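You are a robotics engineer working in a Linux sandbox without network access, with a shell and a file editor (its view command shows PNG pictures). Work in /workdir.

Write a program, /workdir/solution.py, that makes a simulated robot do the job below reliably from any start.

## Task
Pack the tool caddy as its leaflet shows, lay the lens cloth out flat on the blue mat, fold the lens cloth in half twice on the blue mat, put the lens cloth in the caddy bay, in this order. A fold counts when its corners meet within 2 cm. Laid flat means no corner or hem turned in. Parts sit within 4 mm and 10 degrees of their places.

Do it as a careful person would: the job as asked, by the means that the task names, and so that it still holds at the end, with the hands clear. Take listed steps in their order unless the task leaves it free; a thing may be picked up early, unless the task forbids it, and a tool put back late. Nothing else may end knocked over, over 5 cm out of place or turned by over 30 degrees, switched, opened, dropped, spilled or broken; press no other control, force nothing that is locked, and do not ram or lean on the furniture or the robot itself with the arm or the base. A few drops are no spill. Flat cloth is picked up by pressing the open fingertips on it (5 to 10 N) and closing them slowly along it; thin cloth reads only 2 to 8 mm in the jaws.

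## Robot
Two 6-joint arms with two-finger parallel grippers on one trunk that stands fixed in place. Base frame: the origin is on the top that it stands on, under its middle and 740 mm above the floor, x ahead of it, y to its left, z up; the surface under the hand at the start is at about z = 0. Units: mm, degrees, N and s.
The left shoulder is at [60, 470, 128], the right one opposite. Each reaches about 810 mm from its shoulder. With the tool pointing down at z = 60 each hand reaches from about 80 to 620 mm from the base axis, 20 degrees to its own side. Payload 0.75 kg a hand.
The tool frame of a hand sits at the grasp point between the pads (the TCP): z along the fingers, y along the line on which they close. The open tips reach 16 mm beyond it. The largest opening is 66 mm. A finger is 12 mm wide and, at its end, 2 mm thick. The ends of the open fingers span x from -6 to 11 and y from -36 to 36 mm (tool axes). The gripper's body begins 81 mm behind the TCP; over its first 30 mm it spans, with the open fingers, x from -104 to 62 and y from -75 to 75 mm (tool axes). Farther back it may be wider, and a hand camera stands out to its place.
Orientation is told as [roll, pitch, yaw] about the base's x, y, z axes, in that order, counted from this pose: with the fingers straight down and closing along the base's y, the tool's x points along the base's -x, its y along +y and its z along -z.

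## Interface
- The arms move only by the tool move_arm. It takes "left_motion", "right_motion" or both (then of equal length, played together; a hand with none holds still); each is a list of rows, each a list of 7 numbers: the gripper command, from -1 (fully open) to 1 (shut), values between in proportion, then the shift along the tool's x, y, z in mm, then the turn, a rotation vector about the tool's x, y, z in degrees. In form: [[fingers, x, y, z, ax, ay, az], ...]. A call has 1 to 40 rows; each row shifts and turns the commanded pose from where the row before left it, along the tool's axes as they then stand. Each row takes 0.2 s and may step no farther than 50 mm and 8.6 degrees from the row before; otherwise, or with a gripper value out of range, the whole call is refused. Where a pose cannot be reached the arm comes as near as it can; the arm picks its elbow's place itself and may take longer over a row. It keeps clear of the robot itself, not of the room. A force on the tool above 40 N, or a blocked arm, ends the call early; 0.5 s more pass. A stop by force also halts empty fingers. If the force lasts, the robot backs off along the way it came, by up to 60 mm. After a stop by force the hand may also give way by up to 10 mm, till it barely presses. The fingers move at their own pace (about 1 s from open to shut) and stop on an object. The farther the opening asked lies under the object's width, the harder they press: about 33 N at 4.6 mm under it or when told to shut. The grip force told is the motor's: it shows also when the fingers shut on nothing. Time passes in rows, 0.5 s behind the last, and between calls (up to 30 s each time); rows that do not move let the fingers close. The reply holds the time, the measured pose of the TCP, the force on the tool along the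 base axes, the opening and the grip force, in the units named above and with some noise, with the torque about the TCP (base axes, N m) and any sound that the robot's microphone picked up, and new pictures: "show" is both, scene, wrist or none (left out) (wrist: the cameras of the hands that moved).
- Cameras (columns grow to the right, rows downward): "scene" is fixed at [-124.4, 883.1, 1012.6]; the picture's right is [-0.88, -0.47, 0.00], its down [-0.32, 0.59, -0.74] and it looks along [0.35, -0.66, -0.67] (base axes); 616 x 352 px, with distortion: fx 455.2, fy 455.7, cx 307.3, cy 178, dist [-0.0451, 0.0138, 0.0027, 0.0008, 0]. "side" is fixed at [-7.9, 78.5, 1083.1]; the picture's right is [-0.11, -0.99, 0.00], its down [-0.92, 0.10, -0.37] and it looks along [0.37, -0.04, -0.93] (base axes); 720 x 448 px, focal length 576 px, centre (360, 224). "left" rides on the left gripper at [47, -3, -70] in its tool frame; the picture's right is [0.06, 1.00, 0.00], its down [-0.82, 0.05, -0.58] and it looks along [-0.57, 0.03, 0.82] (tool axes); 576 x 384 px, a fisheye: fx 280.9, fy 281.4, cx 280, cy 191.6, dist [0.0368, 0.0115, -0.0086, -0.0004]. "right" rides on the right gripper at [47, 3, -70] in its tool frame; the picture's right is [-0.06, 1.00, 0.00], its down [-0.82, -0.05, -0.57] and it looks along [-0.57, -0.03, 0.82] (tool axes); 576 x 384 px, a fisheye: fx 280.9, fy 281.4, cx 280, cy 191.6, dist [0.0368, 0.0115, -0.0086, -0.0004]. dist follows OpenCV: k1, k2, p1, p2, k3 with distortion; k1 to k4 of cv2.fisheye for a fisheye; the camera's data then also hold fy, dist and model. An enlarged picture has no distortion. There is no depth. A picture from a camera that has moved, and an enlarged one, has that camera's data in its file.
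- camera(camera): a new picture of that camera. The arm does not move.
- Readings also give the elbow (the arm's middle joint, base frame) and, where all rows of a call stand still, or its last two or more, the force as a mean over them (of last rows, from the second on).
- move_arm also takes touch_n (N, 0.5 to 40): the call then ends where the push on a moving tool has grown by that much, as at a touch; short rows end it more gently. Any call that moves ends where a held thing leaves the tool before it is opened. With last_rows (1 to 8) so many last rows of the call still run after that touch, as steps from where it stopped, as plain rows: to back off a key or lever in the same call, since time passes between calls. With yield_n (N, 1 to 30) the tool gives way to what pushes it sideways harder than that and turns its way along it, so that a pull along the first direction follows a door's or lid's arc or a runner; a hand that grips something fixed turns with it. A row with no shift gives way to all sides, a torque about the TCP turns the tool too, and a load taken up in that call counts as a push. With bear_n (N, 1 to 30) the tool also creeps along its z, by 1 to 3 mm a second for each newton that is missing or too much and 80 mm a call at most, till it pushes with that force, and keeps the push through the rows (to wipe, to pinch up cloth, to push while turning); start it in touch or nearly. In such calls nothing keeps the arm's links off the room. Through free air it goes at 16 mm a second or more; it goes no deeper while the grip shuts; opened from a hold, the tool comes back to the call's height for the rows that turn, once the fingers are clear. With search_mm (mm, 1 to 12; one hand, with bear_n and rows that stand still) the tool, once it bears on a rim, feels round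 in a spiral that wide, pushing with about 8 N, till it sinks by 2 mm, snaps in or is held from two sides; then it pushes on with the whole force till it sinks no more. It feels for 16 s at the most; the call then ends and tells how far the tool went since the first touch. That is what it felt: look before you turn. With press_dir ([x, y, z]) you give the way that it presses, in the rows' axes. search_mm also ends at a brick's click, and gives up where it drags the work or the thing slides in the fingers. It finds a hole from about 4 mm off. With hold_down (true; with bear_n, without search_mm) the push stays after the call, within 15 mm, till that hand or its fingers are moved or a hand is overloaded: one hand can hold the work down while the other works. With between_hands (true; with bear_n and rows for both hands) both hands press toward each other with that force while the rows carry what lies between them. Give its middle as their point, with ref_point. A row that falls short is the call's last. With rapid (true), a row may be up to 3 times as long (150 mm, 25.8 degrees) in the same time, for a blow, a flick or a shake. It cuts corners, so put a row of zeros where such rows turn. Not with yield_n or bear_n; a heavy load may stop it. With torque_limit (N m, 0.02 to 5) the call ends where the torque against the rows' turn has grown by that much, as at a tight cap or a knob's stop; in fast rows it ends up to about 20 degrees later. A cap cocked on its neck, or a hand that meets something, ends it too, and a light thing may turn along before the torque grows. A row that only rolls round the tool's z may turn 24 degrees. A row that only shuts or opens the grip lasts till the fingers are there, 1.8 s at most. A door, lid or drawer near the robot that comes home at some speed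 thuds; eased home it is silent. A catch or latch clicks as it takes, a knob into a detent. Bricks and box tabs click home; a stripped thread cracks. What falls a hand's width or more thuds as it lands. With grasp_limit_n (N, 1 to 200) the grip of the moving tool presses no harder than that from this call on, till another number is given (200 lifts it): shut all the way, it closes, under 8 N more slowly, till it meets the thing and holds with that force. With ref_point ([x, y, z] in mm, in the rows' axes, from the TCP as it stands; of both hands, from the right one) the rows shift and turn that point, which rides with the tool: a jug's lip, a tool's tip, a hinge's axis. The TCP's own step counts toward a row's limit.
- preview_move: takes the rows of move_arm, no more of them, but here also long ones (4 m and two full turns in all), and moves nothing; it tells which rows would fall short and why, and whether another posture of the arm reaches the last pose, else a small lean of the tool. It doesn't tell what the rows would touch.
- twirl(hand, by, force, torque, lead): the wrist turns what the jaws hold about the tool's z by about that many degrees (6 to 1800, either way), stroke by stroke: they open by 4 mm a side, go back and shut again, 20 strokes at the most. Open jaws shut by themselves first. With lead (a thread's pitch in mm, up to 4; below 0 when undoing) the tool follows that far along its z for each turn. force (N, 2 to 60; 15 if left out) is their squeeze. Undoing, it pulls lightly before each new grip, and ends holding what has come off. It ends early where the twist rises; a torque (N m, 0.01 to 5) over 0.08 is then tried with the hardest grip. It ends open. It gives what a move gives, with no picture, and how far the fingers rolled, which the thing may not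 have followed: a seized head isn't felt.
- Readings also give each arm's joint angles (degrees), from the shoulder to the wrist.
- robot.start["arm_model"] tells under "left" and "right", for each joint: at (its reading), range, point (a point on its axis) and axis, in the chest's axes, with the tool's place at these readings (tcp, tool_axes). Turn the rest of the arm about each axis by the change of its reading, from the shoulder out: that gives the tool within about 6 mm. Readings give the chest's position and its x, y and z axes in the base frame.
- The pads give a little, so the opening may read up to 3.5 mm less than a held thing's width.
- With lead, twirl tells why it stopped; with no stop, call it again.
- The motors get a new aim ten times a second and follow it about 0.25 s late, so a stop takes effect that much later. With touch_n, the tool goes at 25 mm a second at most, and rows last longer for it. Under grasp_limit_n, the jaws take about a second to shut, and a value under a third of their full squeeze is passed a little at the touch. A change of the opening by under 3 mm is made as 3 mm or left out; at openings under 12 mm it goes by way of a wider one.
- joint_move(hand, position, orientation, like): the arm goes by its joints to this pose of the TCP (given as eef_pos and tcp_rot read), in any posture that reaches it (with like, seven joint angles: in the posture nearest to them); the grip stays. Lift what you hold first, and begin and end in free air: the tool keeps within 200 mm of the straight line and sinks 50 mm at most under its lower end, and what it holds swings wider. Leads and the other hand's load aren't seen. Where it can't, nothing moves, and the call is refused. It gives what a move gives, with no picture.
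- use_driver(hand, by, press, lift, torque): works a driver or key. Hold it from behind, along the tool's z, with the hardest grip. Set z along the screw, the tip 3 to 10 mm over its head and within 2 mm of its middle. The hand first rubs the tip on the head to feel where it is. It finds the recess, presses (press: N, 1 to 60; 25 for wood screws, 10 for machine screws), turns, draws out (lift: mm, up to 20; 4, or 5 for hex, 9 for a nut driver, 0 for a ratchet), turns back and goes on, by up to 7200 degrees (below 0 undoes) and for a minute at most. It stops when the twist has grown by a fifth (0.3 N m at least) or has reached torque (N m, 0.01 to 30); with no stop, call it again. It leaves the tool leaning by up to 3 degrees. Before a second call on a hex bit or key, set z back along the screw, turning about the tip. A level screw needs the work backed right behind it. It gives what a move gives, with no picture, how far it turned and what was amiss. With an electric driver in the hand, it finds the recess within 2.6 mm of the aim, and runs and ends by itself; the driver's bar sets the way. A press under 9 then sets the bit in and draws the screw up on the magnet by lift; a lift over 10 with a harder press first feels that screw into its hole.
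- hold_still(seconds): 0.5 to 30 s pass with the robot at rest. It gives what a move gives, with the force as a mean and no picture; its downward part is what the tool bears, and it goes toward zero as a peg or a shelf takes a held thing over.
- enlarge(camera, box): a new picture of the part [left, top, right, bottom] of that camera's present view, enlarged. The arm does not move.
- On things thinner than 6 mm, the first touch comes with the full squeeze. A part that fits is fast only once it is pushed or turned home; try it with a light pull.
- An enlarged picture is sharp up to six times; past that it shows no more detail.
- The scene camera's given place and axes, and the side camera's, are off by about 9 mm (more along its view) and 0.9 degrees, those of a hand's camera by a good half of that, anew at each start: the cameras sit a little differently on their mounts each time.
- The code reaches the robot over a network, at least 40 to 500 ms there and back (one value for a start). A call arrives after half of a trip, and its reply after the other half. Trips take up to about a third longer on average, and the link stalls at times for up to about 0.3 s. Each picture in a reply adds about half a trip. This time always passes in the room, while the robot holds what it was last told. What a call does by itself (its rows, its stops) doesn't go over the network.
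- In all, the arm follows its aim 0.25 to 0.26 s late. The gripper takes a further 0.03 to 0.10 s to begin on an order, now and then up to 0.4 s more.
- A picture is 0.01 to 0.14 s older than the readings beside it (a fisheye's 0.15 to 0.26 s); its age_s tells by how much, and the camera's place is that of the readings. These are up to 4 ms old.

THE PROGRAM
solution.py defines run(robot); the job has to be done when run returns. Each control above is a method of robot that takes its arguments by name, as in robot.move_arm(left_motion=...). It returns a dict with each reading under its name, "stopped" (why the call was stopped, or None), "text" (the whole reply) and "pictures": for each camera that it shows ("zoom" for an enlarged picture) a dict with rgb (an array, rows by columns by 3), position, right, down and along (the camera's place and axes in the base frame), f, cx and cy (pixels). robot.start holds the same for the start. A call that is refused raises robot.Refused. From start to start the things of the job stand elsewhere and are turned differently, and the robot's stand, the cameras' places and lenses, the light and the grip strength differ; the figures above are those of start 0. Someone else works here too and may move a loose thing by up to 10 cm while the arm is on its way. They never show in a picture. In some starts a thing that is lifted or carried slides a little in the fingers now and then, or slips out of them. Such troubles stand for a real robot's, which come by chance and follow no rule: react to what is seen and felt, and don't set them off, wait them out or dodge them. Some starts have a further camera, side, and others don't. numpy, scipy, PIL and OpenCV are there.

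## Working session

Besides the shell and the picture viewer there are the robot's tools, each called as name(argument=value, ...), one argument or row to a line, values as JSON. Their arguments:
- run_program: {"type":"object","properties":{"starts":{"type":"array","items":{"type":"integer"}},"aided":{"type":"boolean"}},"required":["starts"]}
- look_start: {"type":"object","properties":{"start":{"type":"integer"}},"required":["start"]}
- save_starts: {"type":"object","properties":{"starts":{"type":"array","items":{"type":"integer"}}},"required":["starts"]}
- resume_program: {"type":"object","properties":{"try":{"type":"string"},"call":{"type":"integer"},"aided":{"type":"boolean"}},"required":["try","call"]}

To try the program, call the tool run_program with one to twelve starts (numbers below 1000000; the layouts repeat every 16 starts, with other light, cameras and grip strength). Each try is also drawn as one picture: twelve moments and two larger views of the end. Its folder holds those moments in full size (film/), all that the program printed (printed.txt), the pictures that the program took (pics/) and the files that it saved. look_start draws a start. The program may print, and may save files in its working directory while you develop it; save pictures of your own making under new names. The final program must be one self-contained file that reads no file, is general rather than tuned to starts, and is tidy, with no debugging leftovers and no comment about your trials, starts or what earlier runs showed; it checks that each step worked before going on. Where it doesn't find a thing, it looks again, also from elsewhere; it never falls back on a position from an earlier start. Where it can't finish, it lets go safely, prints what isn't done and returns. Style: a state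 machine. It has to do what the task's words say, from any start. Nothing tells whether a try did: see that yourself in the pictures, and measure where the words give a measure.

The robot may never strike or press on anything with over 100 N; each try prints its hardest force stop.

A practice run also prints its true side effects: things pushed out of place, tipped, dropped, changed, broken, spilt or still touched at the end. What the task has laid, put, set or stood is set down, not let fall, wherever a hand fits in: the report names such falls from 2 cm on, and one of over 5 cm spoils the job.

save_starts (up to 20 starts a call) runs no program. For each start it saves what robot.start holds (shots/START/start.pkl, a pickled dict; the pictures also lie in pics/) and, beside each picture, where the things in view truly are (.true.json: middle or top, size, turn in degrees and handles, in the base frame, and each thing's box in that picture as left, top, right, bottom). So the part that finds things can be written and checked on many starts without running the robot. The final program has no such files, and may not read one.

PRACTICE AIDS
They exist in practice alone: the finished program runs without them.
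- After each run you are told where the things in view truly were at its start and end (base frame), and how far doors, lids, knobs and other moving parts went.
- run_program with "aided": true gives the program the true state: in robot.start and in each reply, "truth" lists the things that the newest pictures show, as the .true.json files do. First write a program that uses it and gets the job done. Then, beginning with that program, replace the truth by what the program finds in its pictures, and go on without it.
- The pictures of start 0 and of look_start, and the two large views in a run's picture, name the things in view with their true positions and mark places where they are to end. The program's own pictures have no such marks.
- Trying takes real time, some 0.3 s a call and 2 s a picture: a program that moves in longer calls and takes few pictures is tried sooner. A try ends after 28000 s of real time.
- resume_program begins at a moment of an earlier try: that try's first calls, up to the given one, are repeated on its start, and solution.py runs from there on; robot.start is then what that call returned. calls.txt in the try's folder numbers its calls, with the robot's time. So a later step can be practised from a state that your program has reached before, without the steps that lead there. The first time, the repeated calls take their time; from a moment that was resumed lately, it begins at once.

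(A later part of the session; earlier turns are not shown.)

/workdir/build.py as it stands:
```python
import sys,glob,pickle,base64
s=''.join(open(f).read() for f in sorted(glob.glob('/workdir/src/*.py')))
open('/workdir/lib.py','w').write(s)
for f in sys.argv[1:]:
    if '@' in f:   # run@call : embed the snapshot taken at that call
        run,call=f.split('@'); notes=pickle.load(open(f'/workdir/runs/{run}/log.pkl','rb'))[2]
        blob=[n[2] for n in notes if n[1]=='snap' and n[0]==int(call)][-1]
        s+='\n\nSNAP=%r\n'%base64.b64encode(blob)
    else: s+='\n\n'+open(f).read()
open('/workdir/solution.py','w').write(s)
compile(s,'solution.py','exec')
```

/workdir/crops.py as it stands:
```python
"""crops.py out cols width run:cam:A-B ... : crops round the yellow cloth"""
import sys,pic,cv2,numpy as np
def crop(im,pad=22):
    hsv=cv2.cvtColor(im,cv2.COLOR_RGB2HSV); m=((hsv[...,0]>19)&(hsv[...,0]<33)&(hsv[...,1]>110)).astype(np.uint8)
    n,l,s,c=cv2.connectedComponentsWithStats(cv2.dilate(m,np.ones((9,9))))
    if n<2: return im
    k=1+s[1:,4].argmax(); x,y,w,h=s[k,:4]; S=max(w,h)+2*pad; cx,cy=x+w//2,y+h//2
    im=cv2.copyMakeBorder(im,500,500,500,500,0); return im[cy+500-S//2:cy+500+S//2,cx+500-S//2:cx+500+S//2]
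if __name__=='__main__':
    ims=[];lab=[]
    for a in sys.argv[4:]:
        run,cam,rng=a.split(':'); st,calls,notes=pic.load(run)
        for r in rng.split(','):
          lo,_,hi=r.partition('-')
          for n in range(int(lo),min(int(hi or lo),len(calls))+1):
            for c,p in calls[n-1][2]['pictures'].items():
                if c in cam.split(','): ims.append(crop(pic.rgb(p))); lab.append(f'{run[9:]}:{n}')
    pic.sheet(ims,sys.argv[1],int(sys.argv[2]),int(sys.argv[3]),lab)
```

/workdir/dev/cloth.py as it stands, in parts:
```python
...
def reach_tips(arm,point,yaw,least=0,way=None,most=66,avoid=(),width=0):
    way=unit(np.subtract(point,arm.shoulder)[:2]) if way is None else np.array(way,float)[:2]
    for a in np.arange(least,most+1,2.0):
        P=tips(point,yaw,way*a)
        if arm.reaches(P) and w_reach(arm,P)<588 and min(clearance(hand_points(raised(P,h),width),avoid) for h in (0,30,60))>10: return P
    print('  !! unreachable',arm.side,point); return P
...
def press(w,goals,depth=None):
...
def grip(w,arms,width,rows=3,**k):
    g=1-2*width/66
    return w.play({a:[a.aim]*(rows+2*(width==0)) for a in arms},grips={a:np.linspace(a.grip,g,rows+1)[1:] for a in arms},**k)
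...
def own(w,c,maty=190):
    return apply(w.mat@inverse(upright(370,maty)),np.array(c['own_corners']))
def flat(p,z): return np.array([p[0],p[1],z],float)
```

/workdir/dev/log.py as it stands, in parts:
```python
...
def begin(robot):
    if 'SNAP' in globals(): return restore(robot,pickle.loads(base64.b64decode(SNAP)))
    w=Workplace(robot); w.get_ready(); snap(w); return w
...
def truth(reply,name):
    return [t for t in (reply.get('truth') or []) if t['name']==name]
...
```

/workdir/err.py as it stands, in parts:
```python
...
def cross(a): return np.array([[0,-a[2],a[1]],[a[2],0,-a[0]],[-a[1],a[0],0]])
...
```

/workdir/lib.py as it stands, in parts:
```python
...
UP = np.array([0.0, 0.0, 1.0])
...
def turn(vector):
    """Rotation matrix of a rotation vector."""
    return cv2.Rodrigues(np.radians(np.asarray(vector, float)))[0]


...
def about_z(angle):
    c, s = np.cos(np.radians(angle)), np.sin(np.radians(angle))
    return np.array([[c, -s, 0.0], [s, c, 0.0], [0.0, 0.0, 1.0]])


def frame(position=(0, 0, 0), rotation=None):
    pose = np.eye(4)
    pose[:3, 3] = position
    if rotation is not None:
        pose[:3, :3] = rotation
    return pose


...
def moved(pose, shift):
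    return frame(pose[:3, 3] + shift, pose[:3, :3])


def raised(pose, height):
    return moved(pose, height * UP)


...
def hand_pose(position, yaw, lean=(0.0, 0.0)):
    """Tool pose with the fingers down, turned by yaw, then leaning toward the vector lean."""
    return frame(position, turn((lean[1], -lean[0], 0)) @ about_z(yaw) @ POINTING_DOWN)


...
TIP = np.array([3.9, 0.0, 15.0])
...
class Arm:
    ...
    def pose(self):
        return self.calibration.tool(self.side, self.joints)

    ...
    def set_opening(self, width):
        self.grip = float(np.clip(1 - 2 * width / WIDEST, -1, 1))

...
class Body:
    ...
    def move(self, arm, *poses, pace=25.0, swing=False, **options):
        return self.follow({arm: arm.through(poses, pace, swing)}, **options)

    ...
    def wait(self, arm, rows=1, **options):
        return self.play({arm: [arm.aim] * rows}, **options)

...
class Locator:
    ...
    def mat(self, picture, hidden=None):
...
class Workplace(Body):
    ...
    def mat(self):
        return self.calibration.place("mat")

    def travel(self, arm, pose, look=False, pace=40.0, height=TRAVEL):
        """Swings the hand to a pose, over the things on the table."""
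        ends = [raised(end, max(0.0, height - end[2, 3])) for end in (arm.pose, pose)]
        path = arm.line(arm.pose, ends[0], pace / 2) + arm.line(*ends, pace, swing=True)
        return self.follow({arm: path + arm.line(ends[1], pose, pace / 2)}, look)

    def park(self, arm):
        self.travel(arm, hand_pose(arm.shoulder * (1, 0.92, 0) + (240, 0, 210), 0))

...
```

run_program(
  starts=[0,1,3,5,6,8],
  aided=true,
)

```text
start 0: the program ran to its end; ended at 231 s after 77 calls; force stops 0; side effects: sc cloth is still touched; picture: runs/015_start0/film.png
truly, at the start (base frame, mm): solder pump middle [511.0, -397.0, 11.0], turned 91.0 degrees; tip pack middle [489.0, -264.0, 17.0], turned 170.0 degrees; pocket multimeter middle [224.0, -276.0, 15.0], turned -86.0 degrees; meter battery middle [436.0, -285.0, 24.0], turned -5.0 degrees; meter battery middle [322.0, -268.0, 24.0], turned 44.0 degrees; flux bottle middle [621.0, -468.0, 39.0], turned 178.0 degrees; solder spool middle [91.0, -232.0, 15.0], turned -4.0 degrees; tip cleaner middle [152.0, -346.0, 14.0], turned 83.0 degrees; wire spool middle [394.0, -521.0, 17.0], turned -64.0 degrees; wire spool middle [547.0, -254.0, 17.0], turned -142.0 degrees; lens cloth middle [325.0, -440.0, 11.0], its own corners [[203.0, -391.0, 1.0], [212.0, -504.0, 1.0], [451.0, -471.0, 1.0], [439.0, -394.0, 1.0]], 42% lying open; blue mat top [370.0, 190.0, 2.0], turned -90.0 degrees; caddy bay top [482.0, -90.0, 7.0], turned -90.0 degrees; diode box middle [380.0, 395.0, 11.0], turned -86.0 degrees; brown mailer right inner wall middle [320.0, 478.0, 2.0], turned to 0.0 degrees (shut 90.0, open 0.0); brown mailer right back ear middle [402.0, 551.0, 2.0], turned to 0.0 degrees (shut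 90.0, open 0.0)
truly, at the end (base frame, mm): solder pump middle [511.0, -397.0, 11.0], turned 91.0 degrees; tip pack middle [489.0, -264.0, 17.0], turned 170.0 degrees; pocket multimeter middle [224.0, -276.0, 15.0], turned -86.0 degrees; meter battery middle [436.0, -285.0, 24.0], turned -5.0 degrees; meter battery middle [322.0, -268.0, 24.0], turned 44.0 degrees; flux bottle middle [621.0, -468.0, 39.0], turned 178.0 degrees; solder spool middle [91.0, -232.0, 15.0], turned -4.0 degrees; tip cleaner middle [152.0, -346.0, 14.0], turned 83.0 degrees; wire spool middle [394.0, -521.0, 17.0], turned -64.0 degrees; wire spool middle [547.0, -254.0, 17.0], turned -142.0 degrees; lens cloth middle [397.0, 185.0, 12.0], its own corners [[433.0, 312.0, 5.0], [312.0, 270.0, 3.0], [437.0, 69.0, 3.0], [452.0, 91.0, 6.0]], 42% lying open; blue mat top [370.0, 190.0, 2.0], turned -90.0 degrees; caddy bay top [482.0, -90.0, 7.0], turned -90.0 degrees; diode box middle [380.0, 395.0, 11.0], turned -86.0 degrees; relay box middle [270.0, 395.0, 11.0], turned -90.0 degrees; brown mailer right inner wall middle [320.0, 478.0, 2.0], turned to 0.0 degrees (shut 90.0, open 0.0)
truly, parts that move: brown mailer right inner wall turns from 90 (shut) to 0 (open) degrees: 0 at the start, 0 to 0 on the way, 0 at the end; brown mailer right back ear turns from 90 (shut) to 0 (open) degrees: 0 at the start, 0 to 0 on the way, 0 at the end
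variant 0 190
  holds ('r', 3.4)
 [40] sides [244, 112, 237, 3] z [3, 3, 3, 3] 0.37 41
LAY 24 0
  holds ('l', 1.9)
  !! unreachable right [333.17 259.18   2.8 ]
  holds ('r', 0.0)
  !! unreachable right [336.23 256.67   2.8 ]
  holds ('r', 0.0)
  !! unreachable right [338.33 253.27   2.8 ]
  holds ('r', 0.0)

start 1: the program ran to its end; ended at 502 s after 172 calls; force stops 0; side effects: none; picture: runs/015_start1/film.png
truly, at the start (base frame, mm): solder pump middle [423.0, -408.0, 11.0], turned -97.0 degrees; tip pack middle [538.0, -457.0, 17.0], turned 162.0 degrees; pocket multimeter middle [241.0, -380.0, 15.0], turned -46.0 degrees; meter battery middle [639.0, -443.0, 24.0], turned -21.0 degrees; meter battery middle [577.0, -504.0, 24.0], turned -34.0 degrees; flux bottle middle [545.0, -391.0, 39.0], turned -72.0 degrees; solder spool middle [342.0, -369.0, 15.0], turned 3.0 degrees; tip cleaner middle [347.0, -437.0, 14.0], turned 28.0 degrees; wire spool middle [484.0, -615.0, 17.0], turned 62.0 degrees; wire spool middle [668.0, -599.0, 17.0], turned -53.0 degrees; lens cloth middle [302.0, -583.0, 9.0], its own corners [[179.0, -535.0, 1.0], [191.0, -646.0, 1.0], [429.0, -610.0, 1.0], [415.0, -529.0, 1.0]], 42% lying open; blue mat top [370.0, 90.0, 2.0], turned -90.0 degrees; caddy bay top [482.0, -190.0, 7.0], turned -90.0 degrees; brown mailer right back ear middle [401.0, 452.0, 2.0], turned to 0.0 degrees (shut 90.0, open 0.0); brown mailer right outer wall middle [320.0, 443.0, 2.0], turned to -0.0 degrees (shut 90.0, open 0.0); brown mailer right lid wing middle [485.0, 462.0, 2.0], turned to 0.0 degrees (shut 90.0, open 0.0)
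truly, at the end (base frame, mm): solder pump middle [423.0, -408.0, 11.0], turned -97.0 degrees; tip pack middle [538.0, -457.0, 17.0], turned 162.0 degrees; pocket multimeter middle [241.0, -380.0, 15.0], turned -46.0 degrees; meter battery middle [639.0, -443.0, 24.0], turned -21.0 degrees; meter battery middle [577.0, -504.0, 24.0], turned -34.0 degrees; flux bottle middle [545.0, -391.0, 39.0], turned -72.0 degrees; solder spool middle [342.0, -369.0, 15.0], turned 3.0 degrees; tip cleaner middle [347.0, -437.0, 14.0], turned 28.0 degrees; wire spool middle [484.0, -615.0, 17.0], turned 62.0 degrees; wire spool middle [668.0, -599.0, 17.0], turned -53.0 degrees; lens cloth middle [491.0, -186.0, 18.0], its own corners [[490.0, -250.0, 48.0], [468.0, -233.0, 15.0], [510.0, -248.0, 11.0], [596.0, -186.0, 27.0]], 30% lying open; blue mat top [370.0, 90.0, 2.0], turned -90.0 degrees; caddy bay top [482.0, -190.0, 7.0], turned -90.0 degrees; brown mailer right outer wall middle [320.0, 443.0, 2.0], turned to -0.0 degrees (shut 90.0, open 0.0); brown mailer right wall top middle [320.0, 410.0, 2.0], turned to 0.0 degrees (shut 90.0, open 0.0); brown mailer right inner wall middle [320.0, 378.0, 2.0], turned to 0.0 degrees (shut 90.0, open 0.0)
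truly, parts that move: brown mailer right back ear turns from 90 (shut) to 0 (open) degrees: 0 at the start, 0 to 0 on the way, 0 at the end; brown mailer right outer wall turns from 90 (shut) to 0 (open) degrees: -0 at the start, -0 to -0 on the way, -0 at the end; brown mailer right lid wing turns from 90 (shut) to 0 (open) degrees: 0 at the start, 0 to 0 on the way, 0 at the end; brown mailer right wall top turns from 90 (shut) to 0 (open) degrees: 0 at the start, 0 to 0 on the way, 0 at the end; brown mailer right inner wall turns from 90 (shut) to 0 (open) degrees: 0 at the start, 0 to 0 on the way, 0 at the end
variant 1 90
  holds ('r', 3.0)
 [40] sides [242, 85, 242, 21] z [3, 3, 3, 3] 0.38 51
LAY 32 1
  holds ('l', 1.8)
  holds ('r', 1.8)
  hang [ -0. 212.  -1.] -7.6 8.3 1.8 1.8
 [61] sides [235, 229, 243, 235] z [5, 11, 9, 3] 0.95 16
LAY 24 2
  call 66 move_arm stopped: in row 4 (left hand): the held thing left the tool; the commanded p
  holds ('l', 0.0) ('r', 1.5)
  call 72 move_arm stopped: in row 3 (left hand): the held thing left the tool; the commanded p
  holds ('l', 2.1)
  hang [  1. 221.  -1.] -3.1 2.5 2.1 1.5
 [87] sides [242, 242, 242, 238] z [3, 3, 9, 15] 1.0 15
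LAY 32 0
  holds ('l', 1.8) ('r', 1.8)
  hang [  0. 220.  -1.] -0.6 3.5 1.8 1.8
 [100] sides [199, 239, 196, 246] z [11, 26, 3, 3] 0.91 26
LAY 24 1
  call 106 move_arm stopped: in row 4 (right hand): the held thing left the tool; the commanded 
  holds ('l', 0.0) ('r', 0.0)
  call 119 move_arm stopped: in row 3 (left hand): the held thing left the tool; the commanded p
  holds ('l', 1.8) ('r', 2.4)
  hang [ -1. 221.   1.] -3.5 3.5 1.8 2.4
 [134] sides [201, 243, 198, 233] z [3, 4, 11, 18] 0.9 18
FOLD 32 1
  holds ('l', 1.8) ('r', 1.8)
 [147] sides [25, 239, 44, 218] z [13, 5, 23, 25] 0.45 25
FOLD1 [-20.  15. -12.] [-44.  -8. -18.]
  holds ('l', 1.8)
 [160] sides [96, 57, 42, 132] z [7, 12, 23, 3] 0.26 38
FOLD2 [array([-39., -16., -11.]), array([-42.,  41., -16.]), array([-12., 132., -20.])]
  holds ('r', 2.4)
 [172] sides [123, 27, 44, 106] z [48, 15, 11, 27] 0.3 48
BAY [[9.0, -60.0, 48.0], [-14.0, -44.0, 15.0], [29.0, -58.0, 11.0], [114.0, 4.0, 27.0]]

start 3: the program ran to its end; ended at 443 s after 148 calls; force stops 0; side effects: none; picture: runs/015_start3/film.png
truly, at the start (base frame, mm): solder pump middle [458.0, -351.0, 11.0], turned -91.0 degrees; tip pack middle [428.0, -565.0, 17.0], turned 172.0 degrees; pocket multimeter middle [121.0, -300.0, 15.0], turned -65.0 degrees; meter battery middle [501.0, -455.0, 24.0], turned 43.0 degrees; meter battery middle [531.0, -319.0, 24.0], turned -20.0 degrees; flux bottle middle [398.0, -382.0, 39.0], turned 126.0 degrees; solder spool middle [323.0, -344.0, 15.0], turned 113.0 degrees; tip cleaner middle [507.0, -389.0, 14.0], turned 89.0 degrees; wire spool middle [353.0, -282.0, 17.0], turned -88.0 degrees; wire spool middle [652.0, -392.0, 17.0], turned 71.0 degrees; lens cloth middle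 [330.0, -523.0, 12.0], its own corners [[204.0, -484.0, 1.0], [224.0, -597.0, 1.0], [458.0, -540.0, 1.0], [439.0, -465.0, 1.0]], 42% lying open; blue mat top [370.0, 140.0, 2.0], turned -90.0 degrees; caddy bay top [482.0, -140.0, 7.0], turned -90.0 degrees; brown mailer right back ear middle [401.0, 502.0, 2.0], turned to 0.0 degrees (shut 90.0, open 0.0); brown mailer right wall top middle [320.0, 460.0, 2.0], turned to 0.0 degrees (shut 90.0, open 0.0); brown mailer right outer wall middle [320.0, 493.0, 2.0], turned to -0.0 degrees (shut 90.0, open 0.0)
truly, at the end (base frame, mm): solder pump middle [458.0, -351.0, 11.0], turned -91.0 degrees; tip pack middle [429.0, -561.0, 17.0], turned 165.0 degrees; pocket multimeter middle [121.0, -300.0, 15.0], turned -65.0 degrees; meter battery middle [501.0, -455.0, 24.0], turned 43.0 degrees; meter battery middle [531.0, -319.0, 24.0], turned -20.0 degrees; flux bottle middle [398.0, -382.0, 39.0], turned 126.0 degrees; solder spool middle [323.0, -344.0, 15.0], turned 113.0 degrees; tip cleaner middle [507.0, -389.0, 14.0], turned 89.0 degrees; wire spool middle [353.0, -282.0, 17.0], turned -88.0 degrees; wire spool middle [652.0, -392.0, 17.0], turned 71.0 degrees; lens cloth middle [501.0, -128.0, 22.0], its own corners [[524.0, -176.0, 21.0], [485.0, -75.0, 8.0], [530.0, -83.0, 8.0], [453.0, -212.0, 8.0]], 23% lying open; blue mat top [370.0, 140.0, 2.0], turned -90.0 degrees; caddy bay top [482.0, -140.0, 7.0], turned -90.0 degrees; brown mailer right inner wall middle [320.0, 428.0, 2.0], turned to 0.0 degrees (shut 90.0, open 0.0); brown mailer right wall top middle [320.0, 460.0, 2.0], turned to 0.0 degrees (shut 90.0, open 0.0); brown mailer right outer wall middle [320.0, 493.0, 2.0], turned to -0.0 degrees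 (shut 90.0, open 0.0)
truly, parts that move: brown mailer right back ear turns from 90 (shut) to 0 (open) degrees: 0 at the start, 0 to 0 on the way, 0 at the end; brown mailer right wall top turns from 90 (shut) to 0 (open) degrees: 0 at the start, 0 to 0 on the way, 0 at the end; brown mailer right outer wall turns from 90 (shut) to 0 (open) degrees: -0 at the start, -0 to -0 on the way, -0 at the end; brown mailer right inner wall turns from 90 (shut) to 0 (open) degrees: 0 at the start, 0 to 0 on the way, 0 at the end
variant 2 140
  holds ('r', 2.7)
 [39] sides [243, 96, 226, 11] z [3, 3, 3, 3] 0.37 30
LAY 24 2
  holds ('l', 1.4)
  holds ('r', 1.6)
  hang [  0. 211.   4.] -9.6 12.1 1.4 1.6
 [61] sides [243, 232, 232, 240] z [12, 24, 2, 3] 0.99 24
LAY 32 0
  call 66 move_arm stopped: in row 1 (right hand): the held thing left the tool; the commanded 
  holds ('l', 2.2) ('r', 1.9)
  hang [  0. 222.   0.] -0.7 5.2 2.2 1.9
 [81] sides [199, 244, 195, 243] z [3, 3, 8, 5] 0.91 15
LAY 24 1
  call 85 move_arm stopped: in row 1 (left hand): the held thing left the tool; the commanded p
  holds ('l', 1.9) ('r', 1.9)
  hang [ -0. 220.   0.] -3.1 -2.3 1.9 1.9
 [102] sides [237, 231, 220, 245] z [14, 18, 3, 3] 0.96 18
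FOLD 24 2
  call 107 move_arm stopped: in row 4 (left hand): the held thing left the tool; the commanded p
  holds ('l', 0.5) ('r', 1.6)
  holds ('l', 1.6)
 [122] sides [16, 239, 27, 237] z [11, 18, 12, 9] 0.47 21
FOLD1 [-15.  -7.  -2.] [-27.  -4.  -6.]
  holds ('l', 1.6)
  !! unreachable left [430.23   5.27  12.  ]
 [135] sides [103, 78, 40, 25] z [3, 20, 11, 6] 0.3 28
FOLD2 [array([-40.,   6.,  -9.]), array([-61.,  20., -14.]), array([ 28.,  73., -17.])]
  holds ('r', 2.4)
 [148] sides [79, 108, 45, 150] z [21, 8, 8, 8] 0.23 69
BAY [[43.0, -36.0, 21.0], [3.0, 65.0, 8.0], [48.0, 57.0, 8.0], [-28.0, -72.0, 8.0]]

start 5: the program ran to its end; ended at 510 s after 162 calls; force stops 0; side effects: none; picture: runs/015_start5/film.png
truly, at the start (base frame, mm): solder pump middle [439.0, -313.0, 11.0], turned -93.0 degrees; tip pack middle [446.0, -495.0, 17.0], turned -10.0 degrees; pocket multimeter middle [310.0, -254.0, 15.0], turned -165.0 degrees; meter battery middle [184.0, -344.0, 24.0], turned -108.0 degrees; meter battery middle [538.0, -531.0, 24.0], turned 104.0 degrees; flux bottle middle [673.0, -387.0, 39.0], turned -160.0 degrees; solder spool middle [126.0, -315.0, 15.0], turned 118.0 degrees; tip cleaner middle [507.0, -291.0, 14.0], turned -162.0 degrees; wire spool middle [527.0, -421.0, 17.0], turned -87.0 degrees; wire spool middle [576.0, -388.0, 17.0], turned 83.0 degrees; lens cloth middle [298.0, -471.0, 12.0], its own corners [[179.0, -413.0, 1.0], [181.0, -527.0, 1.0], [422.0, -507.0, 1.0], [414.0, -428.0, 1.0]], 42% lying open; blue mat top [370.0, 190.0, 2.0], turned -90.0 degrees; caddy bay top [482.0, -90.0, 7.0], turned -90.0 degrees; diode box middle [380.0, 395.0, 11.0], turned -86.0 degrees; brown mailer right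 inner wall middle [320.0, 478.0, 2.0], turned to 0.0 degrees (shut 90.0, open 0.0); brown mailer right back ear middle [402.0, 551.0, 2.0], turned to 0.0 degrees (shut 90.0, open 0.0)
truly, at the end (base frame, mm): solder pump middle [439.0, -313.0, 11.0], turned -93.0 degrees; tip pack middle [446.0, -495.0, 17.0], turned -10.0 degrees; pocket multimeter middle [310.0, -254.0, 15.0], turned -165.0 degrees; meter battery middle [184.0, -344.0, 24.0], turned -108.0 degrees; meter battery middle [538.0, -531.0, 24.0], turned 104.0 degrees; flux bottle middle [673.0, -387.0, 39.0], turned -160.0 degrees; solder spool middle [126.0, -315.0, 15.0], turned 118.0 degrees; tip cleaner middle [507.0, -291.0, 14.0], turned -162.0 degrees; wire spool middle [527.0, -421.0, 17.0], turned -87.0 degrees; wire spool middle [576.0, -388.0, 17.0], turned 83.0 degrees; lens cloth middle [499.0, -85.0, 18.0], its own corners [[589.0, -142.0, 26.0], [498.0, -4.0, 27.0], [542.0, -26.0, 12.0], [449.0, -29.0, 19.0]], 30% lying open; blue mat top [370.0, 190.0, 2.0], turned -90.0 degrees; caddy bay top [483.0, -97.0, 7.0], turned -91.0 degrees; relay box middle [270.0, 395.0, 11.0], turned -90.0 degrees; brown mailer right inner wall middle [320.0, 478.0, 2.0], turned to 0.0 degrees (shut 90.0, open 0.0); diode box middle [380.0, 395.0, 11.0], turned -86.0 degrees
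truly, parts that move: brown mailer right inner wall turns from 90 (shut) to 0 (open) degrees: 0 at the start, 0 to 0 on the way, 0 at the end; brown mailer right back ear turns from 90 (shut) to 0 (open) degrees: 0 at the start, 0 to 0 on the way, 0 at the end
variant 4 190
  holds ('r', 3.1)
 [39] sides [241, 109, 246, 22] z [3, 4, 3, 11] 0.41 28
LAY 24 1
  call 44 move_arm stopped: in row 4 (left hand): the held thing left the tool; the commanded p
  holds ('l', 0.0)
  holds ('l', 1.7)
  holds ('r', 1.9)
  hang [  2. 213.   3.] -10.7 6.4 1.7 1.9
 [67] sides [247, 228, 214, 203] z [3, 15, 3, 3] 0.94 26
LAY 32 2
  !! hand gap 9
  !! hand gap 9
  !! hand gap 8
  holds ('l', 1.9) ('r', 1.9)
  !! hand gap 9
  hang [  2. 209.   5.] -13.6 11.7 1.9 1.9
 [81] sides [245, 244, 237, 228] z [3, 3, 6, 5] 0.98 17
LAY 24 0
  call 86 move_arm stopped: in row 4 (left hand): the held thing left the tool; the commanded p
  holds ('l', 0.5) ('r', 2.4)
  holds ('l', 1.7)
  hang [ -2. 219.  -3.] -0.9 7.2 1.7 2.2
 [102] sides [196, 242, 196, 241] z [12, 6, 3, 5] 0.9 12
LAY 32 1
  holds ('l', 1.7) ('r', 1.9)
  hang [ -0. 220.  -4.] -0.7 -8.6 1.7 1.9
 [117] sides [244, 244, 244, 225] z [3, 3, 13, 4] 0.98 16
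FOLD 24 1
  call 122 move_arm stopped: in row 4 (left hand): the held thing left the tool; the commanded p
  holds ('l', 0.0) ('r', 1.7)
  holds ('l', 1.7)
  !! unreachable right [497.22  67.78   6.  ]
 [137] sides [13, 235, 6, 242] z [8, 5, 3, 3] 0.47 18
FOLD1 [13. -5.  5.] [-6.  3.  2.]
  holds ('l', 1.7)
 [150] sides [153, 17, 4, 142] z [14, 4, 3, 37] 0.26 37
FOLD2 [array([-4.,  2.,  1.]), array([12., -6., 11.]), array([-77., 119.,  34.])]
  holds ('r', 1.9)
 [162] sides [179, 165, 49, 93] z [26, 27, 12, 19] 0.3 50
BAY [[108.0, -52.0, 26.0], [16.0, 86.0, 27.0], [60.0, 64.0, 12.0], [-33.0, 60.0, 19.0]]

start 6: the program ran to its end; ended at 399 s after 148 calls; force stops 0; side effects: none; picture: runs/015_start6/film.png
truly, at the start (base frame, mm): solder pump middle [428.0, -392.0, 11.0], turned 4.0 degrees; tip pack middle [570.0, -544.0, 17.0], turned -81.0 degrees; pocket multimeter middle [75.0, -260.0, 15.0], turned -152.0 degrees; meter battery middle [547.0, -495.0, 24.0], turned -94.0 degrees; meter battery middle [462.0, -331.0, 24.0], turned 77.0 degrees; flux bottle middle [492.0, -504.0, 39.0], turned -119.0 degrees; solder spool middle [250.0, -359.0, 15.0], turned 111.0 degrees; tip cleaner middle [645.0, -440.0, 14.0], turned 8.0 degrees; wire spool middle [361.0, -333.0, 17.0], turned -117.0 degrees; wire spool middle [706.0, -495.0, 17.0], turned 53.0 degrees; lens cloth middle [325.0, -540.0, 11.0], its own corners [[203.0, -491.0, 1.0], [212.0, -603.0, 1.0], [452.0, -571.0, 1.0], [439.0, -493.0, 1.0]], 42% lying open; blue mat top [370.0, 90.0, 2.0], turned -90.0 degrees; caddy bay top [482.0, -190.0, 7.0], turned -90.0 degrees; tool caddy middle [392.0, -190.0, 14.0], turned -90.0 degrees; relay box middle [270.0, 295.0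, 11.0], turned -90.0 degrees; diode box middle [380.0, 295.0, 11.0], turned -86.0 degrees
truly, at the end (base frame, mm): solder pump middle [428.0, -392.0, 11.0], turned 4.0 degrees; tip pack middle [570.0, -544.0, 17.0], turned -81.0 degrees; pocket multimeter middle [75.0, -260.0, 15.0], turned -152.0 degrees; meter battery middle [547.0, -495.0, 24.0], turned -94.0 degrees; meter battery middle [462.0, -331.0, 24.0], turned 77.0 degrees; flux bottle middle [492.0, -504.0, 39.0], turned -119.0 degrees; solder spool middle [250.0, -359.0, 15.0], turned 111.0 degrees; tip cleaner middle [645.0, -440.0, 14.0], turned 8.0 degrees; wire spool middle [361.0, -333.0, 17.0], turned -117.0 degrees; wire spool middle [706.0, -495.0, 17.0], turned 53.0 degrees; lens cloth middle [488.0, -174.0, 20.0], its own corners [[550.0, -168.0, 12.0], [524.0, -216.0, 27.0], [540.0, -168.0, 8.0], [463.0, -186.0, 32.0]], 23% lying open; blue mat top [370.0, 90.0, 2.0], turned -90.0 degrees; caddy bay top [482.0, -190.0, 7.0], turned -90.0 degrees; brown mailer right outer wall middle [320.0, 443.0, 2.0], turned to -0.0 degrees (shut 90.0, open 0.0); brown mailer right wall top middle [320.0, 410.0, 2.0], turned to 0.0 degrees (shut 90.0, open 0.0); brown mailer right inner wall middle [320.0, 378.0, 2.0], turned to 0.0 degrees (shut 90.0, open 0.0)
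truly, parts that move: brown mailer right outer wall turns from 90 (shut) to 0 (open) degrees: -0 at the start, -0 to -0 on the way, -0 at the end; brown mailer right wall top turns from 90 (shut) to 0 (open) degrees: 0 at the start, 0 to 0 on the way, 0 at the end; brown mailer right inner wall turns from 90 (shut) to 0 (open) degrees: 0 at the start, 0 to 0 on the way, 0 at the end
variant 3 90
  holds ('r', 3.1)
 [39] sides [233, 123, 202, 23] z [3, 5, 3, 3] 0.32 42
LAY 32 0
  holds ('l', 1.8)
  holds ('r', 1.7)
  hang [  0. 213.   1.] -6.8 9.9 1.7 1.7
 [60] sides [200, 228, 191, 230] z [15, 4, 14, 3] 0.87 23
LAY 24 1
  call 67 move_arm stopped: in row 4 (left hand): the held thing left the tool; the commanded p
  holds ('l', 0.5) ('r', 6.2)
  holds ('l', 1.7)
  hang [ -0. 222.  -1.] 4.0 0.1 1.7 2.0
 [85] sides [244, 239, 237, 229] z [3, 3, 13, 12] 0.97 17
LAY 32 2
  call 89 move_arm stopped: in row 2 (left hand): the held thing left the tool; the commanded p
  holds ('l', 2.0) ('r', 2.0)
  hang [ -0. 217.   1.] -2.8 5.5 2.0 2.0
 [106] sides [233, 224, 228, 246] z [16, 25, 3, 3] 0.97 25
FOLD 32 0
  call 111 move_arm stopped: in row 3 (left hand): the held thing left the tool; the commanded p
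  holds ('l', 2.0) ('r', 2.2)
 [124] sides [49, 229, 24, 235] z [6, 25, 11, 5] 0.46 25
FOLD1 [-49.   4.  -1.] [-24.  -3. -14.]
  holds ('l', 1.9)
 [136] sides [154, 193, 16, 61] z [3, 23, 13, 17] 0.35 35
FOLD2 [array([-14.,   9., -10.]), array([-44.,  63.,  -6.]), array([ 46., 188., -20.])]
  holds ('r', 1.9)
 [148] sides [88, 54, 50, 79] z [12, 27, 8, 32] 0.23 49
BAY [[69.0, 23.0, 12.0], [43.0, -25.0, 27.0], [59.0, 23.0, 8.0], [-18.0, 5.0, 32.0]]

start 8: the program ran to its end; ended at 436 s after 158 calls; force stops 0; side effects: none; picture: runs/015_start8/film.png
truly, at the start (base frame, mm): solder pump middle [470.0, -368.0, 11.0], turned 78.0 degrees; tip pack middle [584.0, -387.0, 17.0], turned -149.0 degrees; pocket multimeter middle [124.0, -284.0, 15.0], turned 83.0 degrees; meter battery middle [559.0, -307.0, 24.0], turned -111.0 degrees; meter battery middle [500.0, -496.0, 24.0], turned 76.0 degrees; flux bottle middle [313.0, -312.0, 39.0], turned 57.0 degrees; solder spool middle [238.0, -386.0, 15.0], turned 105.0 degrees; tip cleaner middle [533.0, -448.0, 14.0], turned 95.0 degrees; wire spool middle [319.0, -378.0, 17.0], turned -98.0 degrees; wire spool middle [373.0, -300.0, 17.0], turned -118.0 degrees; lens cloth middle [325.0, -490.0, 11.0], its own corners [[203.0, -441.0, 1.0], [212.0, -554.0, 1.0], [451.0, -521.0, 1.0], [439.0, -444.0, 1.0]], 42% lying open; blue mat top [370.0, 140.0, 2.0], turned -90.0 degrees; caddy bay top [482.0, -140.0, 7.0], turned -90.0 degrees; brown mailer right back ear middle [402.0, 501.0, 2.0], turned to 0.0 degrees (shut 90.0, open 0.0); brown mailer right wall top middle [320.0, 460.0, 2.0], turned to 0.0 degrees (shut 90.0, open 0.0); brown mailer right outer wall middle [320.0, 492.0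, 2.0], turned to -0.0 degrees (shut 90.0, open 0.0)
truly, at the end (base frame, mm): solder pump middle [470.0, -368.0, 11.0], turned 78.0 degrees; tip pack middle [584.0, -387.0, 17.0], turned -149.0 degrees; pocket multimeter middle [124.0, -284.0, 15.0], turned 83.0 degrees; meter battery middle [559.0, -307.0, 24.0], turned -111.0 degrees; meter battery middle [500.0, -496.0, 24.0], turned 76.0 degrees; flux bottle middle [313.0, -312.0, 39.0], turned 57.0 degrees; solder spool middle [238.0, -386.0, 15.0], turned 105.0 degrees; tip cleaner middle [533.0, -448.0, 14.0], turned 95.0 degrees; wire spool middle [319.0, -378.0, 17.0], turned -98.0 degrees; wire spool middle [373.0, -300.0, 17.0], turned -118.0 degrees; lens cloth middle [499.0, -129.0, 20.0], its own corners [[569.0, -92.0, 33.0], [521.0, -98.0, 10.0], [566.0, -91.0, 29.0], [478.0, -113.0, 27.0]], 27% lying open; blue mat top [370.0, 140.0, 2.0], turned -90.0 degrees; caddy bay top [482.0, -140.0, 7.0], turned -90.0 degrees; brown mailer right inner wall middle [320.0, 428.0, 2.0], turned to 0.0 degrees (shut 90.0, open 0.0); brown mailer right wall top middle [320.0, 460.0, 2.0], turned to 0.0 degrees (shut 90.0, open 0.0); brown mailer right outer wall middle [320.0, 492.0, 2.0], turned to -0.0 degrees (shut 90.0, open 0.0)
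truly, parts that move: brown mailer right back ear turns from 90 (shut) to 0 (open) degrees: 0 at the start, 0 to 0 on the way, 0 at the end; brown mailer right wall top turns from 90 (shut) to 0 (open) degrees: 0 at the start, 0 to 0 on the way, 0 at the end; brown mailer right outer wall turns from 90 (shut) to 0 (open) degrees: -0 at the start, -0 to -0 on the way, -0 at the end; brown mailer right inner wall turns from 90 (shut) to 0 (open) degrees: 0 at the start, 0 to 0 on the way, 0 at the end
variant 5 140
  holds ('r', 3.5)
 [39] sides [243, 99, 221, 6] z [3, 3, 3, 3] 0.38 36
LAY 32 2
  holds ('l', 1.8)
  holds ('r', 2.2)
  hang [  1. 193.   5.] -28.0 34.1 1.8 1.6
 [62] sides [150, 225, 129, 222] z [8, 28, 21, 3] 0.7 29
LAY 24 0
  call 67 move_arm stopped: in row 3 (right hand): the held thing left the tool; the commanded 
  holds ('l', 0.0) ('r', 0.0)
  holds ('l', 1.8) ('r', 1.8)
  hang [  1. 212.   4.] -10.5 17.1 1.8 1.8
 [91] sides [196, 231, 210, 227] z [3, 22, 27, 11] 0.87 27
LAY 32 1
  call 97 move_arm stopped: in row 3 (left hand): the held thing left the tool; the commanded p
  holds ('l', 1.9) ('r', 1.8)
  hang [  1. 218.  -1.] -4.1 6.5 1.9 1.8
 [112] sides [239, 228, 243, 241] z [20, 3, 6, 3] 0.97 20
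FOLD 32 2
  call 116 move_arm stopped: in row 3 (left hand): the held thing left the tool; the commanded p
  holds ('l', 1.9) ('r', 2.2)
 [131] sides [2, 241, 15, 240] z [5, 3, 4, 8] 0.53 16
FOLD1 [ 2. -2.  3.] [15. -1.  1.]
  holds ('l', 1.8)
  !! unreachable left [417.08  -0.02  12.  ]
 [145] sides [123, 166, 32, 100] z [3, 3, 3, 19] 0.37 33
FOLD2 [array([28., 16.,  0.]), array([-54.,  74.,  16.]), array([ 30., 164.,   0.])]
  holds ('r', 2.2)
 [158] sides [93, 48, 45, 90] z [33, 10, 29, 27] 0.27 72
BAY [[87.0, 48.0, 33.0], [39.0, 42.0, 10.0], [84.0, 49.0, 29.0], [-4.0, 27.0, 27.0]]
```

```bash
cd /workdir
python3 crops.py tmp/a.png 6 1800 015_start1:zoom:61,87,134,147,160,172 015_start3:zoom:61,102,122,130-135,148 015_start5:zoom:81,117,137,144-150,162 015_start8:zoom:62,112,131,138-145,158
```

```text
(no output)
```

View /workdir/tmp/a.png

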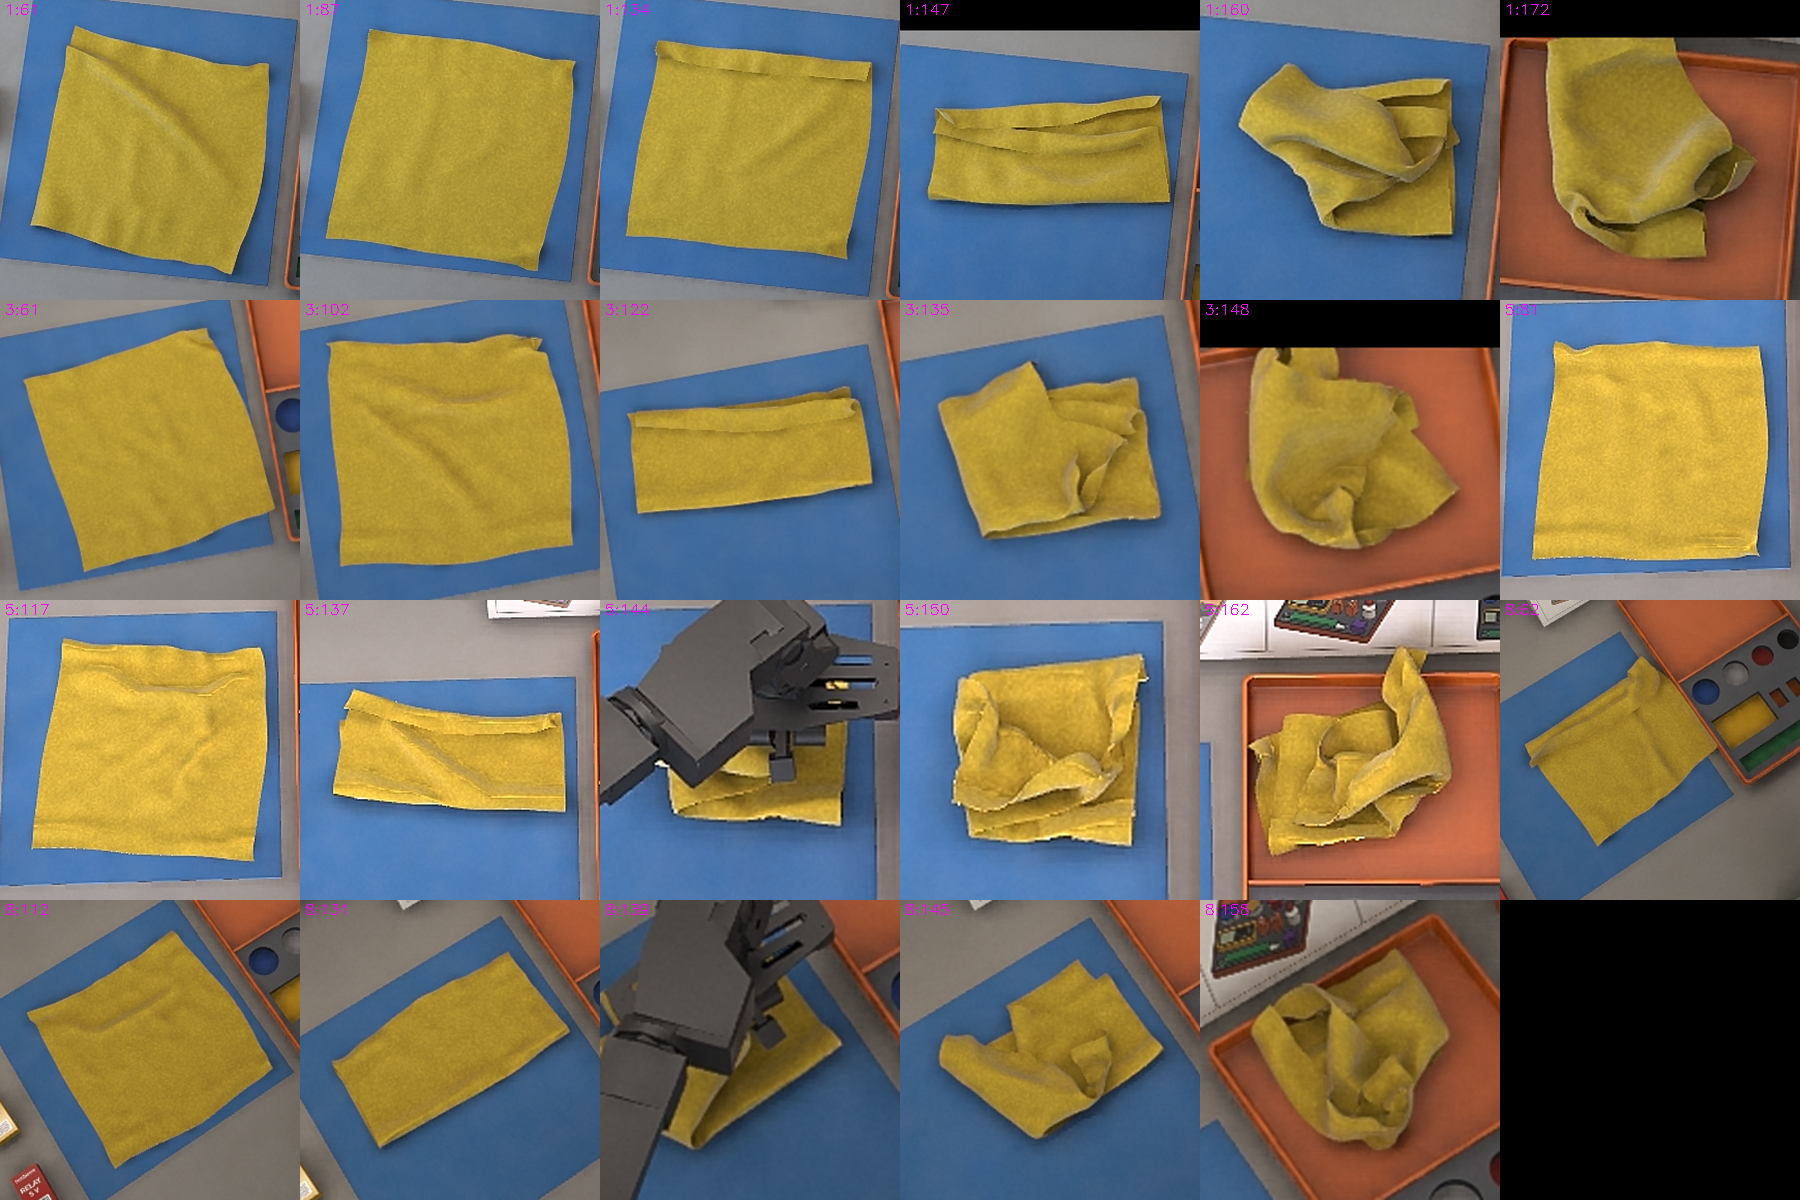

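```bash
cd /workdir
sed -n '129,133p' runs/015_start8/calls.txt | cut -c1-120
cat >> dev/cloth.py <<'E'
def seer(w):
    maty=round((w.mat[1,3]-40)/50)*50+40
    def see(say=True):
        r=w.robot.enlarge(camera='side',box=[150,100,520,380]); c=truth(r,'lens cloth')[0]; C=own(w,c,maty)
        if say: print(' [%d]'%len(w.robot.calls),' '.join('%d,%d,%d'%tuple(p) for p in C),c['lies_open'],int(c['top_z']))
        return C,c['lies_open']
    return see
def scrape_pose(edge,inward,W,outside,roll,yaw,lean=0,floor=2.0):
    """outer fingertip on the floor, `outside` beyond the edge; lean about the closing line"""
    ahead=about_z(yaw)[:,0]
    Rm=turn(np.cross(inward,UP)*roll)@hand_pose((0,0,0),yaw,ahead[:2]*lean)[:3,:3]
    sgn=-np.sign(Rm[:,1]@inward)
    tip=flat(edge-inward*outside,floor+5*abs(Rm[2,0]))
    return frame(tip-Rm@(TIP+(0,sgn*W/2,0)),Rm)
E
cat > dev/cl9.py <<'E'
def trial(robot):
    w=begin(robot); R,L=w.right,w.left; m=w.mat[:3,3]; see=seer(w)
    C,_=see(); far=C[:,0].mean(); left=np.sort(C[:,1])[2:].mean()
    tests=[((far,left-15),(-1,0,0),50,10,4,0,2,{}),((far,left-75),(-1,0,0),40,10,8,0,2,{}),((far,left-135),(-1,0,0),44,-10,0,0,8,dict(grasp_limit_n=6)),
           ((far,left-15),(-1,0,0),50,10,4,30,2,{}),((far-55,left),(0,-1,0),56,10,4,0,2,{})]
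    for k,(edge,inward,W,out,roll,lean,rows,opt) in enumerate(tests):
        inward=np.array(inward,float); yaw=-90 if inward[0] else 0
        P=scrape_pose(flat(edge,0),inward,W,out,roll,yaw,lean,2 if out>0 else 4); L.set_opening(W)
        w.travel(L,raised(P,30),look=True,height=70); press(w,{L:P}); w.wait(L,look=True); grip(w,[L],0,rows,look=True,**opt); o=L.opening
        if opt: w.wait(L,2,grasp_limit_n=200)
        w.move(L,moved(P,(0,0,25)),pace=8,look=True); print('TEST',k,o,L.opening); see()
        if k<4:
            w.move(L,moved(P,-inward*22+6*UP),pace=8); grip(w,[L],30,1); w.move(L,moved(P,-inward*30+70*UP),look=True)
    def arc(start,goal,end):
        span_=np.linalg.norm((goal-start)[:2])
        return [flat(start+(goal-start)*s,h*span_+z) for s,h,z in [(.12,.12,15),(.35,.2,15),(.5,.2,15),(.65,.18,15),(.88,.06,end),(1,0,end)]]
    goal=np.array([far-55,np.sort(C[:,1])[:2].mean()+42,0])
    path=[reach_tips(L,p,0) for p in arc(L.tip,goal,16)]
    w.move(L,*path[:3],pace=15,look=True); see(); w.move(L,*path[3:],pace=15,look=True)
    grip(w,[L],56,1,look=True); w.move(L,reach_tips(L,flat(goal,11),0),reach_tips(L,flat(goal-(0,60,0),11),0),pace=10); w.move(L,L.pose@frame((0,0,-80))); w.park(L); see()
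E
python3 build.py dev/log.py dev/cloth.py dev/cl9.py 015_start8@131
```

```text
129 366.8 s move_arm
130 370.8 s move_arm
131 371.0 s enlarge
132 374.5 s move_arm
133 376.5 s move_arm
```

resume_program(
  try="015_start8",
  call=131,
  aided=true,
)

```text
start 8: the program ran to its end; ended at 501 s after 57 calls; force stops 0; side effects: none; picture: runs/016_start8/film.png
truly, at the start (base frame, mm): solder pump middle [470.0, -368.0, 11.0], turned 78.0 degrees; tip pack middle [584.0, -387.0, 17.0], turned -149.0 degrees; pocket multimeter middle [124.0, -284.0, 15.0], turned 83.0 degrees; meter battery middle [559.0, -307.0, 24.0], turned -111.0 degrees; meter battery middle [500.0, -496.0, 24.0], turned 76.0 degrees; flux bottle middle [313.0, -312.0, 39.0], turned 57.0 degrees; solder spool middle [238.0, -386.0, 15.0], turned 105.0 degrees; tip cleaner middle [533.0, -448.0, 14.0], turned 95.0 degrees; wire spool middle [319.0, -378.0, 17.0], turned -98.0 degrees; wire spool middle [373.0, -300.0, 17.0], turned -118.0 degrees; lens cloth middle [325.0, -490.0, 11.0], its own corners [[203.0, -441.0, 1.0], [212.0, -554.0, 1.0], [451.0, -521.0, 1.0], [439.0, -444.0, 1.0]], 42% lying open; blue mat top [370.0, 140.0, 2.0], turned -90.0 degrees; caddy bay top [482.0, -140.0, 7.0], turned -90.0 degrees; brown mailer right back ear middle [402.0, 501.0, 2.0], turned to 0.0 degrees (shut 90.0, open 0.0); brown mailer right wall top middle [320.0, 460.0, 2.0], turned to 0.0 degrees (shut 90.0, open 0.0); brown mailer right outer wall middle [320.0, 492.0, 2.0], turned to -0.0 degrees (shut 90.0, open 0.0)
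truly, at the end (base frame, mm): solder pump middle [470.0, -368.0, 11.0], turned 78.0 degrees; tip pack middle [584.0, -387.0, 17.0], turned -149.0 degrees; pocket multimeter middle [124.0, -284.0, 15.0], turned 83.0 degrees; meter battery middle [559.0, -307.0, 24.0], turned -111.0 degrees; meter battery middle [500.0, -496.0, 24.0], turned 76.0 degrees; flux bottle middle [313.0, -312.0, 39.0], turned 57.0 degrees; solder spool middle [238.0, -386.0, 15.0], turned 105.0 degrees; tip cleaner middle [533.0, -448.0, 14.0], turned 95.0 degrees; wire spool middle [319.0, -378.0, 17.0], turned -98.0 degrees; wire spool middle [373.0, -300.0, 17.0], turned -118.0 degrees; lens cloth middle [434.0, 67.0, 12.0], its own corners [[385.0, 71.0, 12.0], [458.0, 9.0, 3.0], [505.0, 21.0, 3.0], [431.0, 30.0, 28.0]], 23% lying open; blue mat top [370.0, 140.0, 2.0], turned -90.0 degrees; caddy bay top [483.0, -150.0, 7.0], turned -91.0 degrees; brown mailer right inner wall middle [320.0, 428.0, 2.0], turned to 0.0 degrees (shut 90.0, open 0.0); brown mailer right wall top middle [320.0, 460.0, 2.0], turned to 0.0 degrees (shut 90.0, open 0.0); brown mailer right outer wall middle [320.0, 492.0, 2.0], turned to -0.0 degrees (shut 90.0, open 0.0)
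truly, parts that move: brown mailer right back ear turns from 90 (shut) to 0 (open) degrees: 0 at the start, 0 to 0 on the way, 0 at the end; brown mailer right wall top turns from 90 (shut) to 0 (open) degrees: 0 at the start, 0 to 0 on the way, 0 at the end; brown mailer right outer wall turns from 90 (shut) to 0 (open) degrees: -0 at the start, -0 to -0 on the way, -0 at the end; brown mailer right inner wall turns from 90 (shut) to 0 (open) degrees: 0 at the start, 0 to 0 on the way, 0 at the end
 [1] 477,242,5 466,1,3 481,0,4 479,240,8 0.53 16
TEST 0 5.8 1.8
 [8] 461,240,34 466,2,3 489,0,3 463,235,45 0.51 55
TEST 1 1.8 1.8
 [18] 493,238,4 464,4,3 503,19,3 507,221,8 0.5 42
TEST 2 9.8 1.8
 [29] 493,239,4 464,4,3 502,24,3 520,229,7 0.46 42
TEST 3 2.7 1.8
 [39] 494,239,4 464,4,3 502,23,3 493,243,6 0.45 39
TEST 4 2.9 2.6
 [49] 485,249,6 459,6,3 502,23,3 510,241,6 0.46 42
 [51] 426,208,63 459,6,3 502,23,3 444,189,70 0.36 70
 [57] 387,68,12 460,6,3 507,18,3 433,27,28 0.23 39
```

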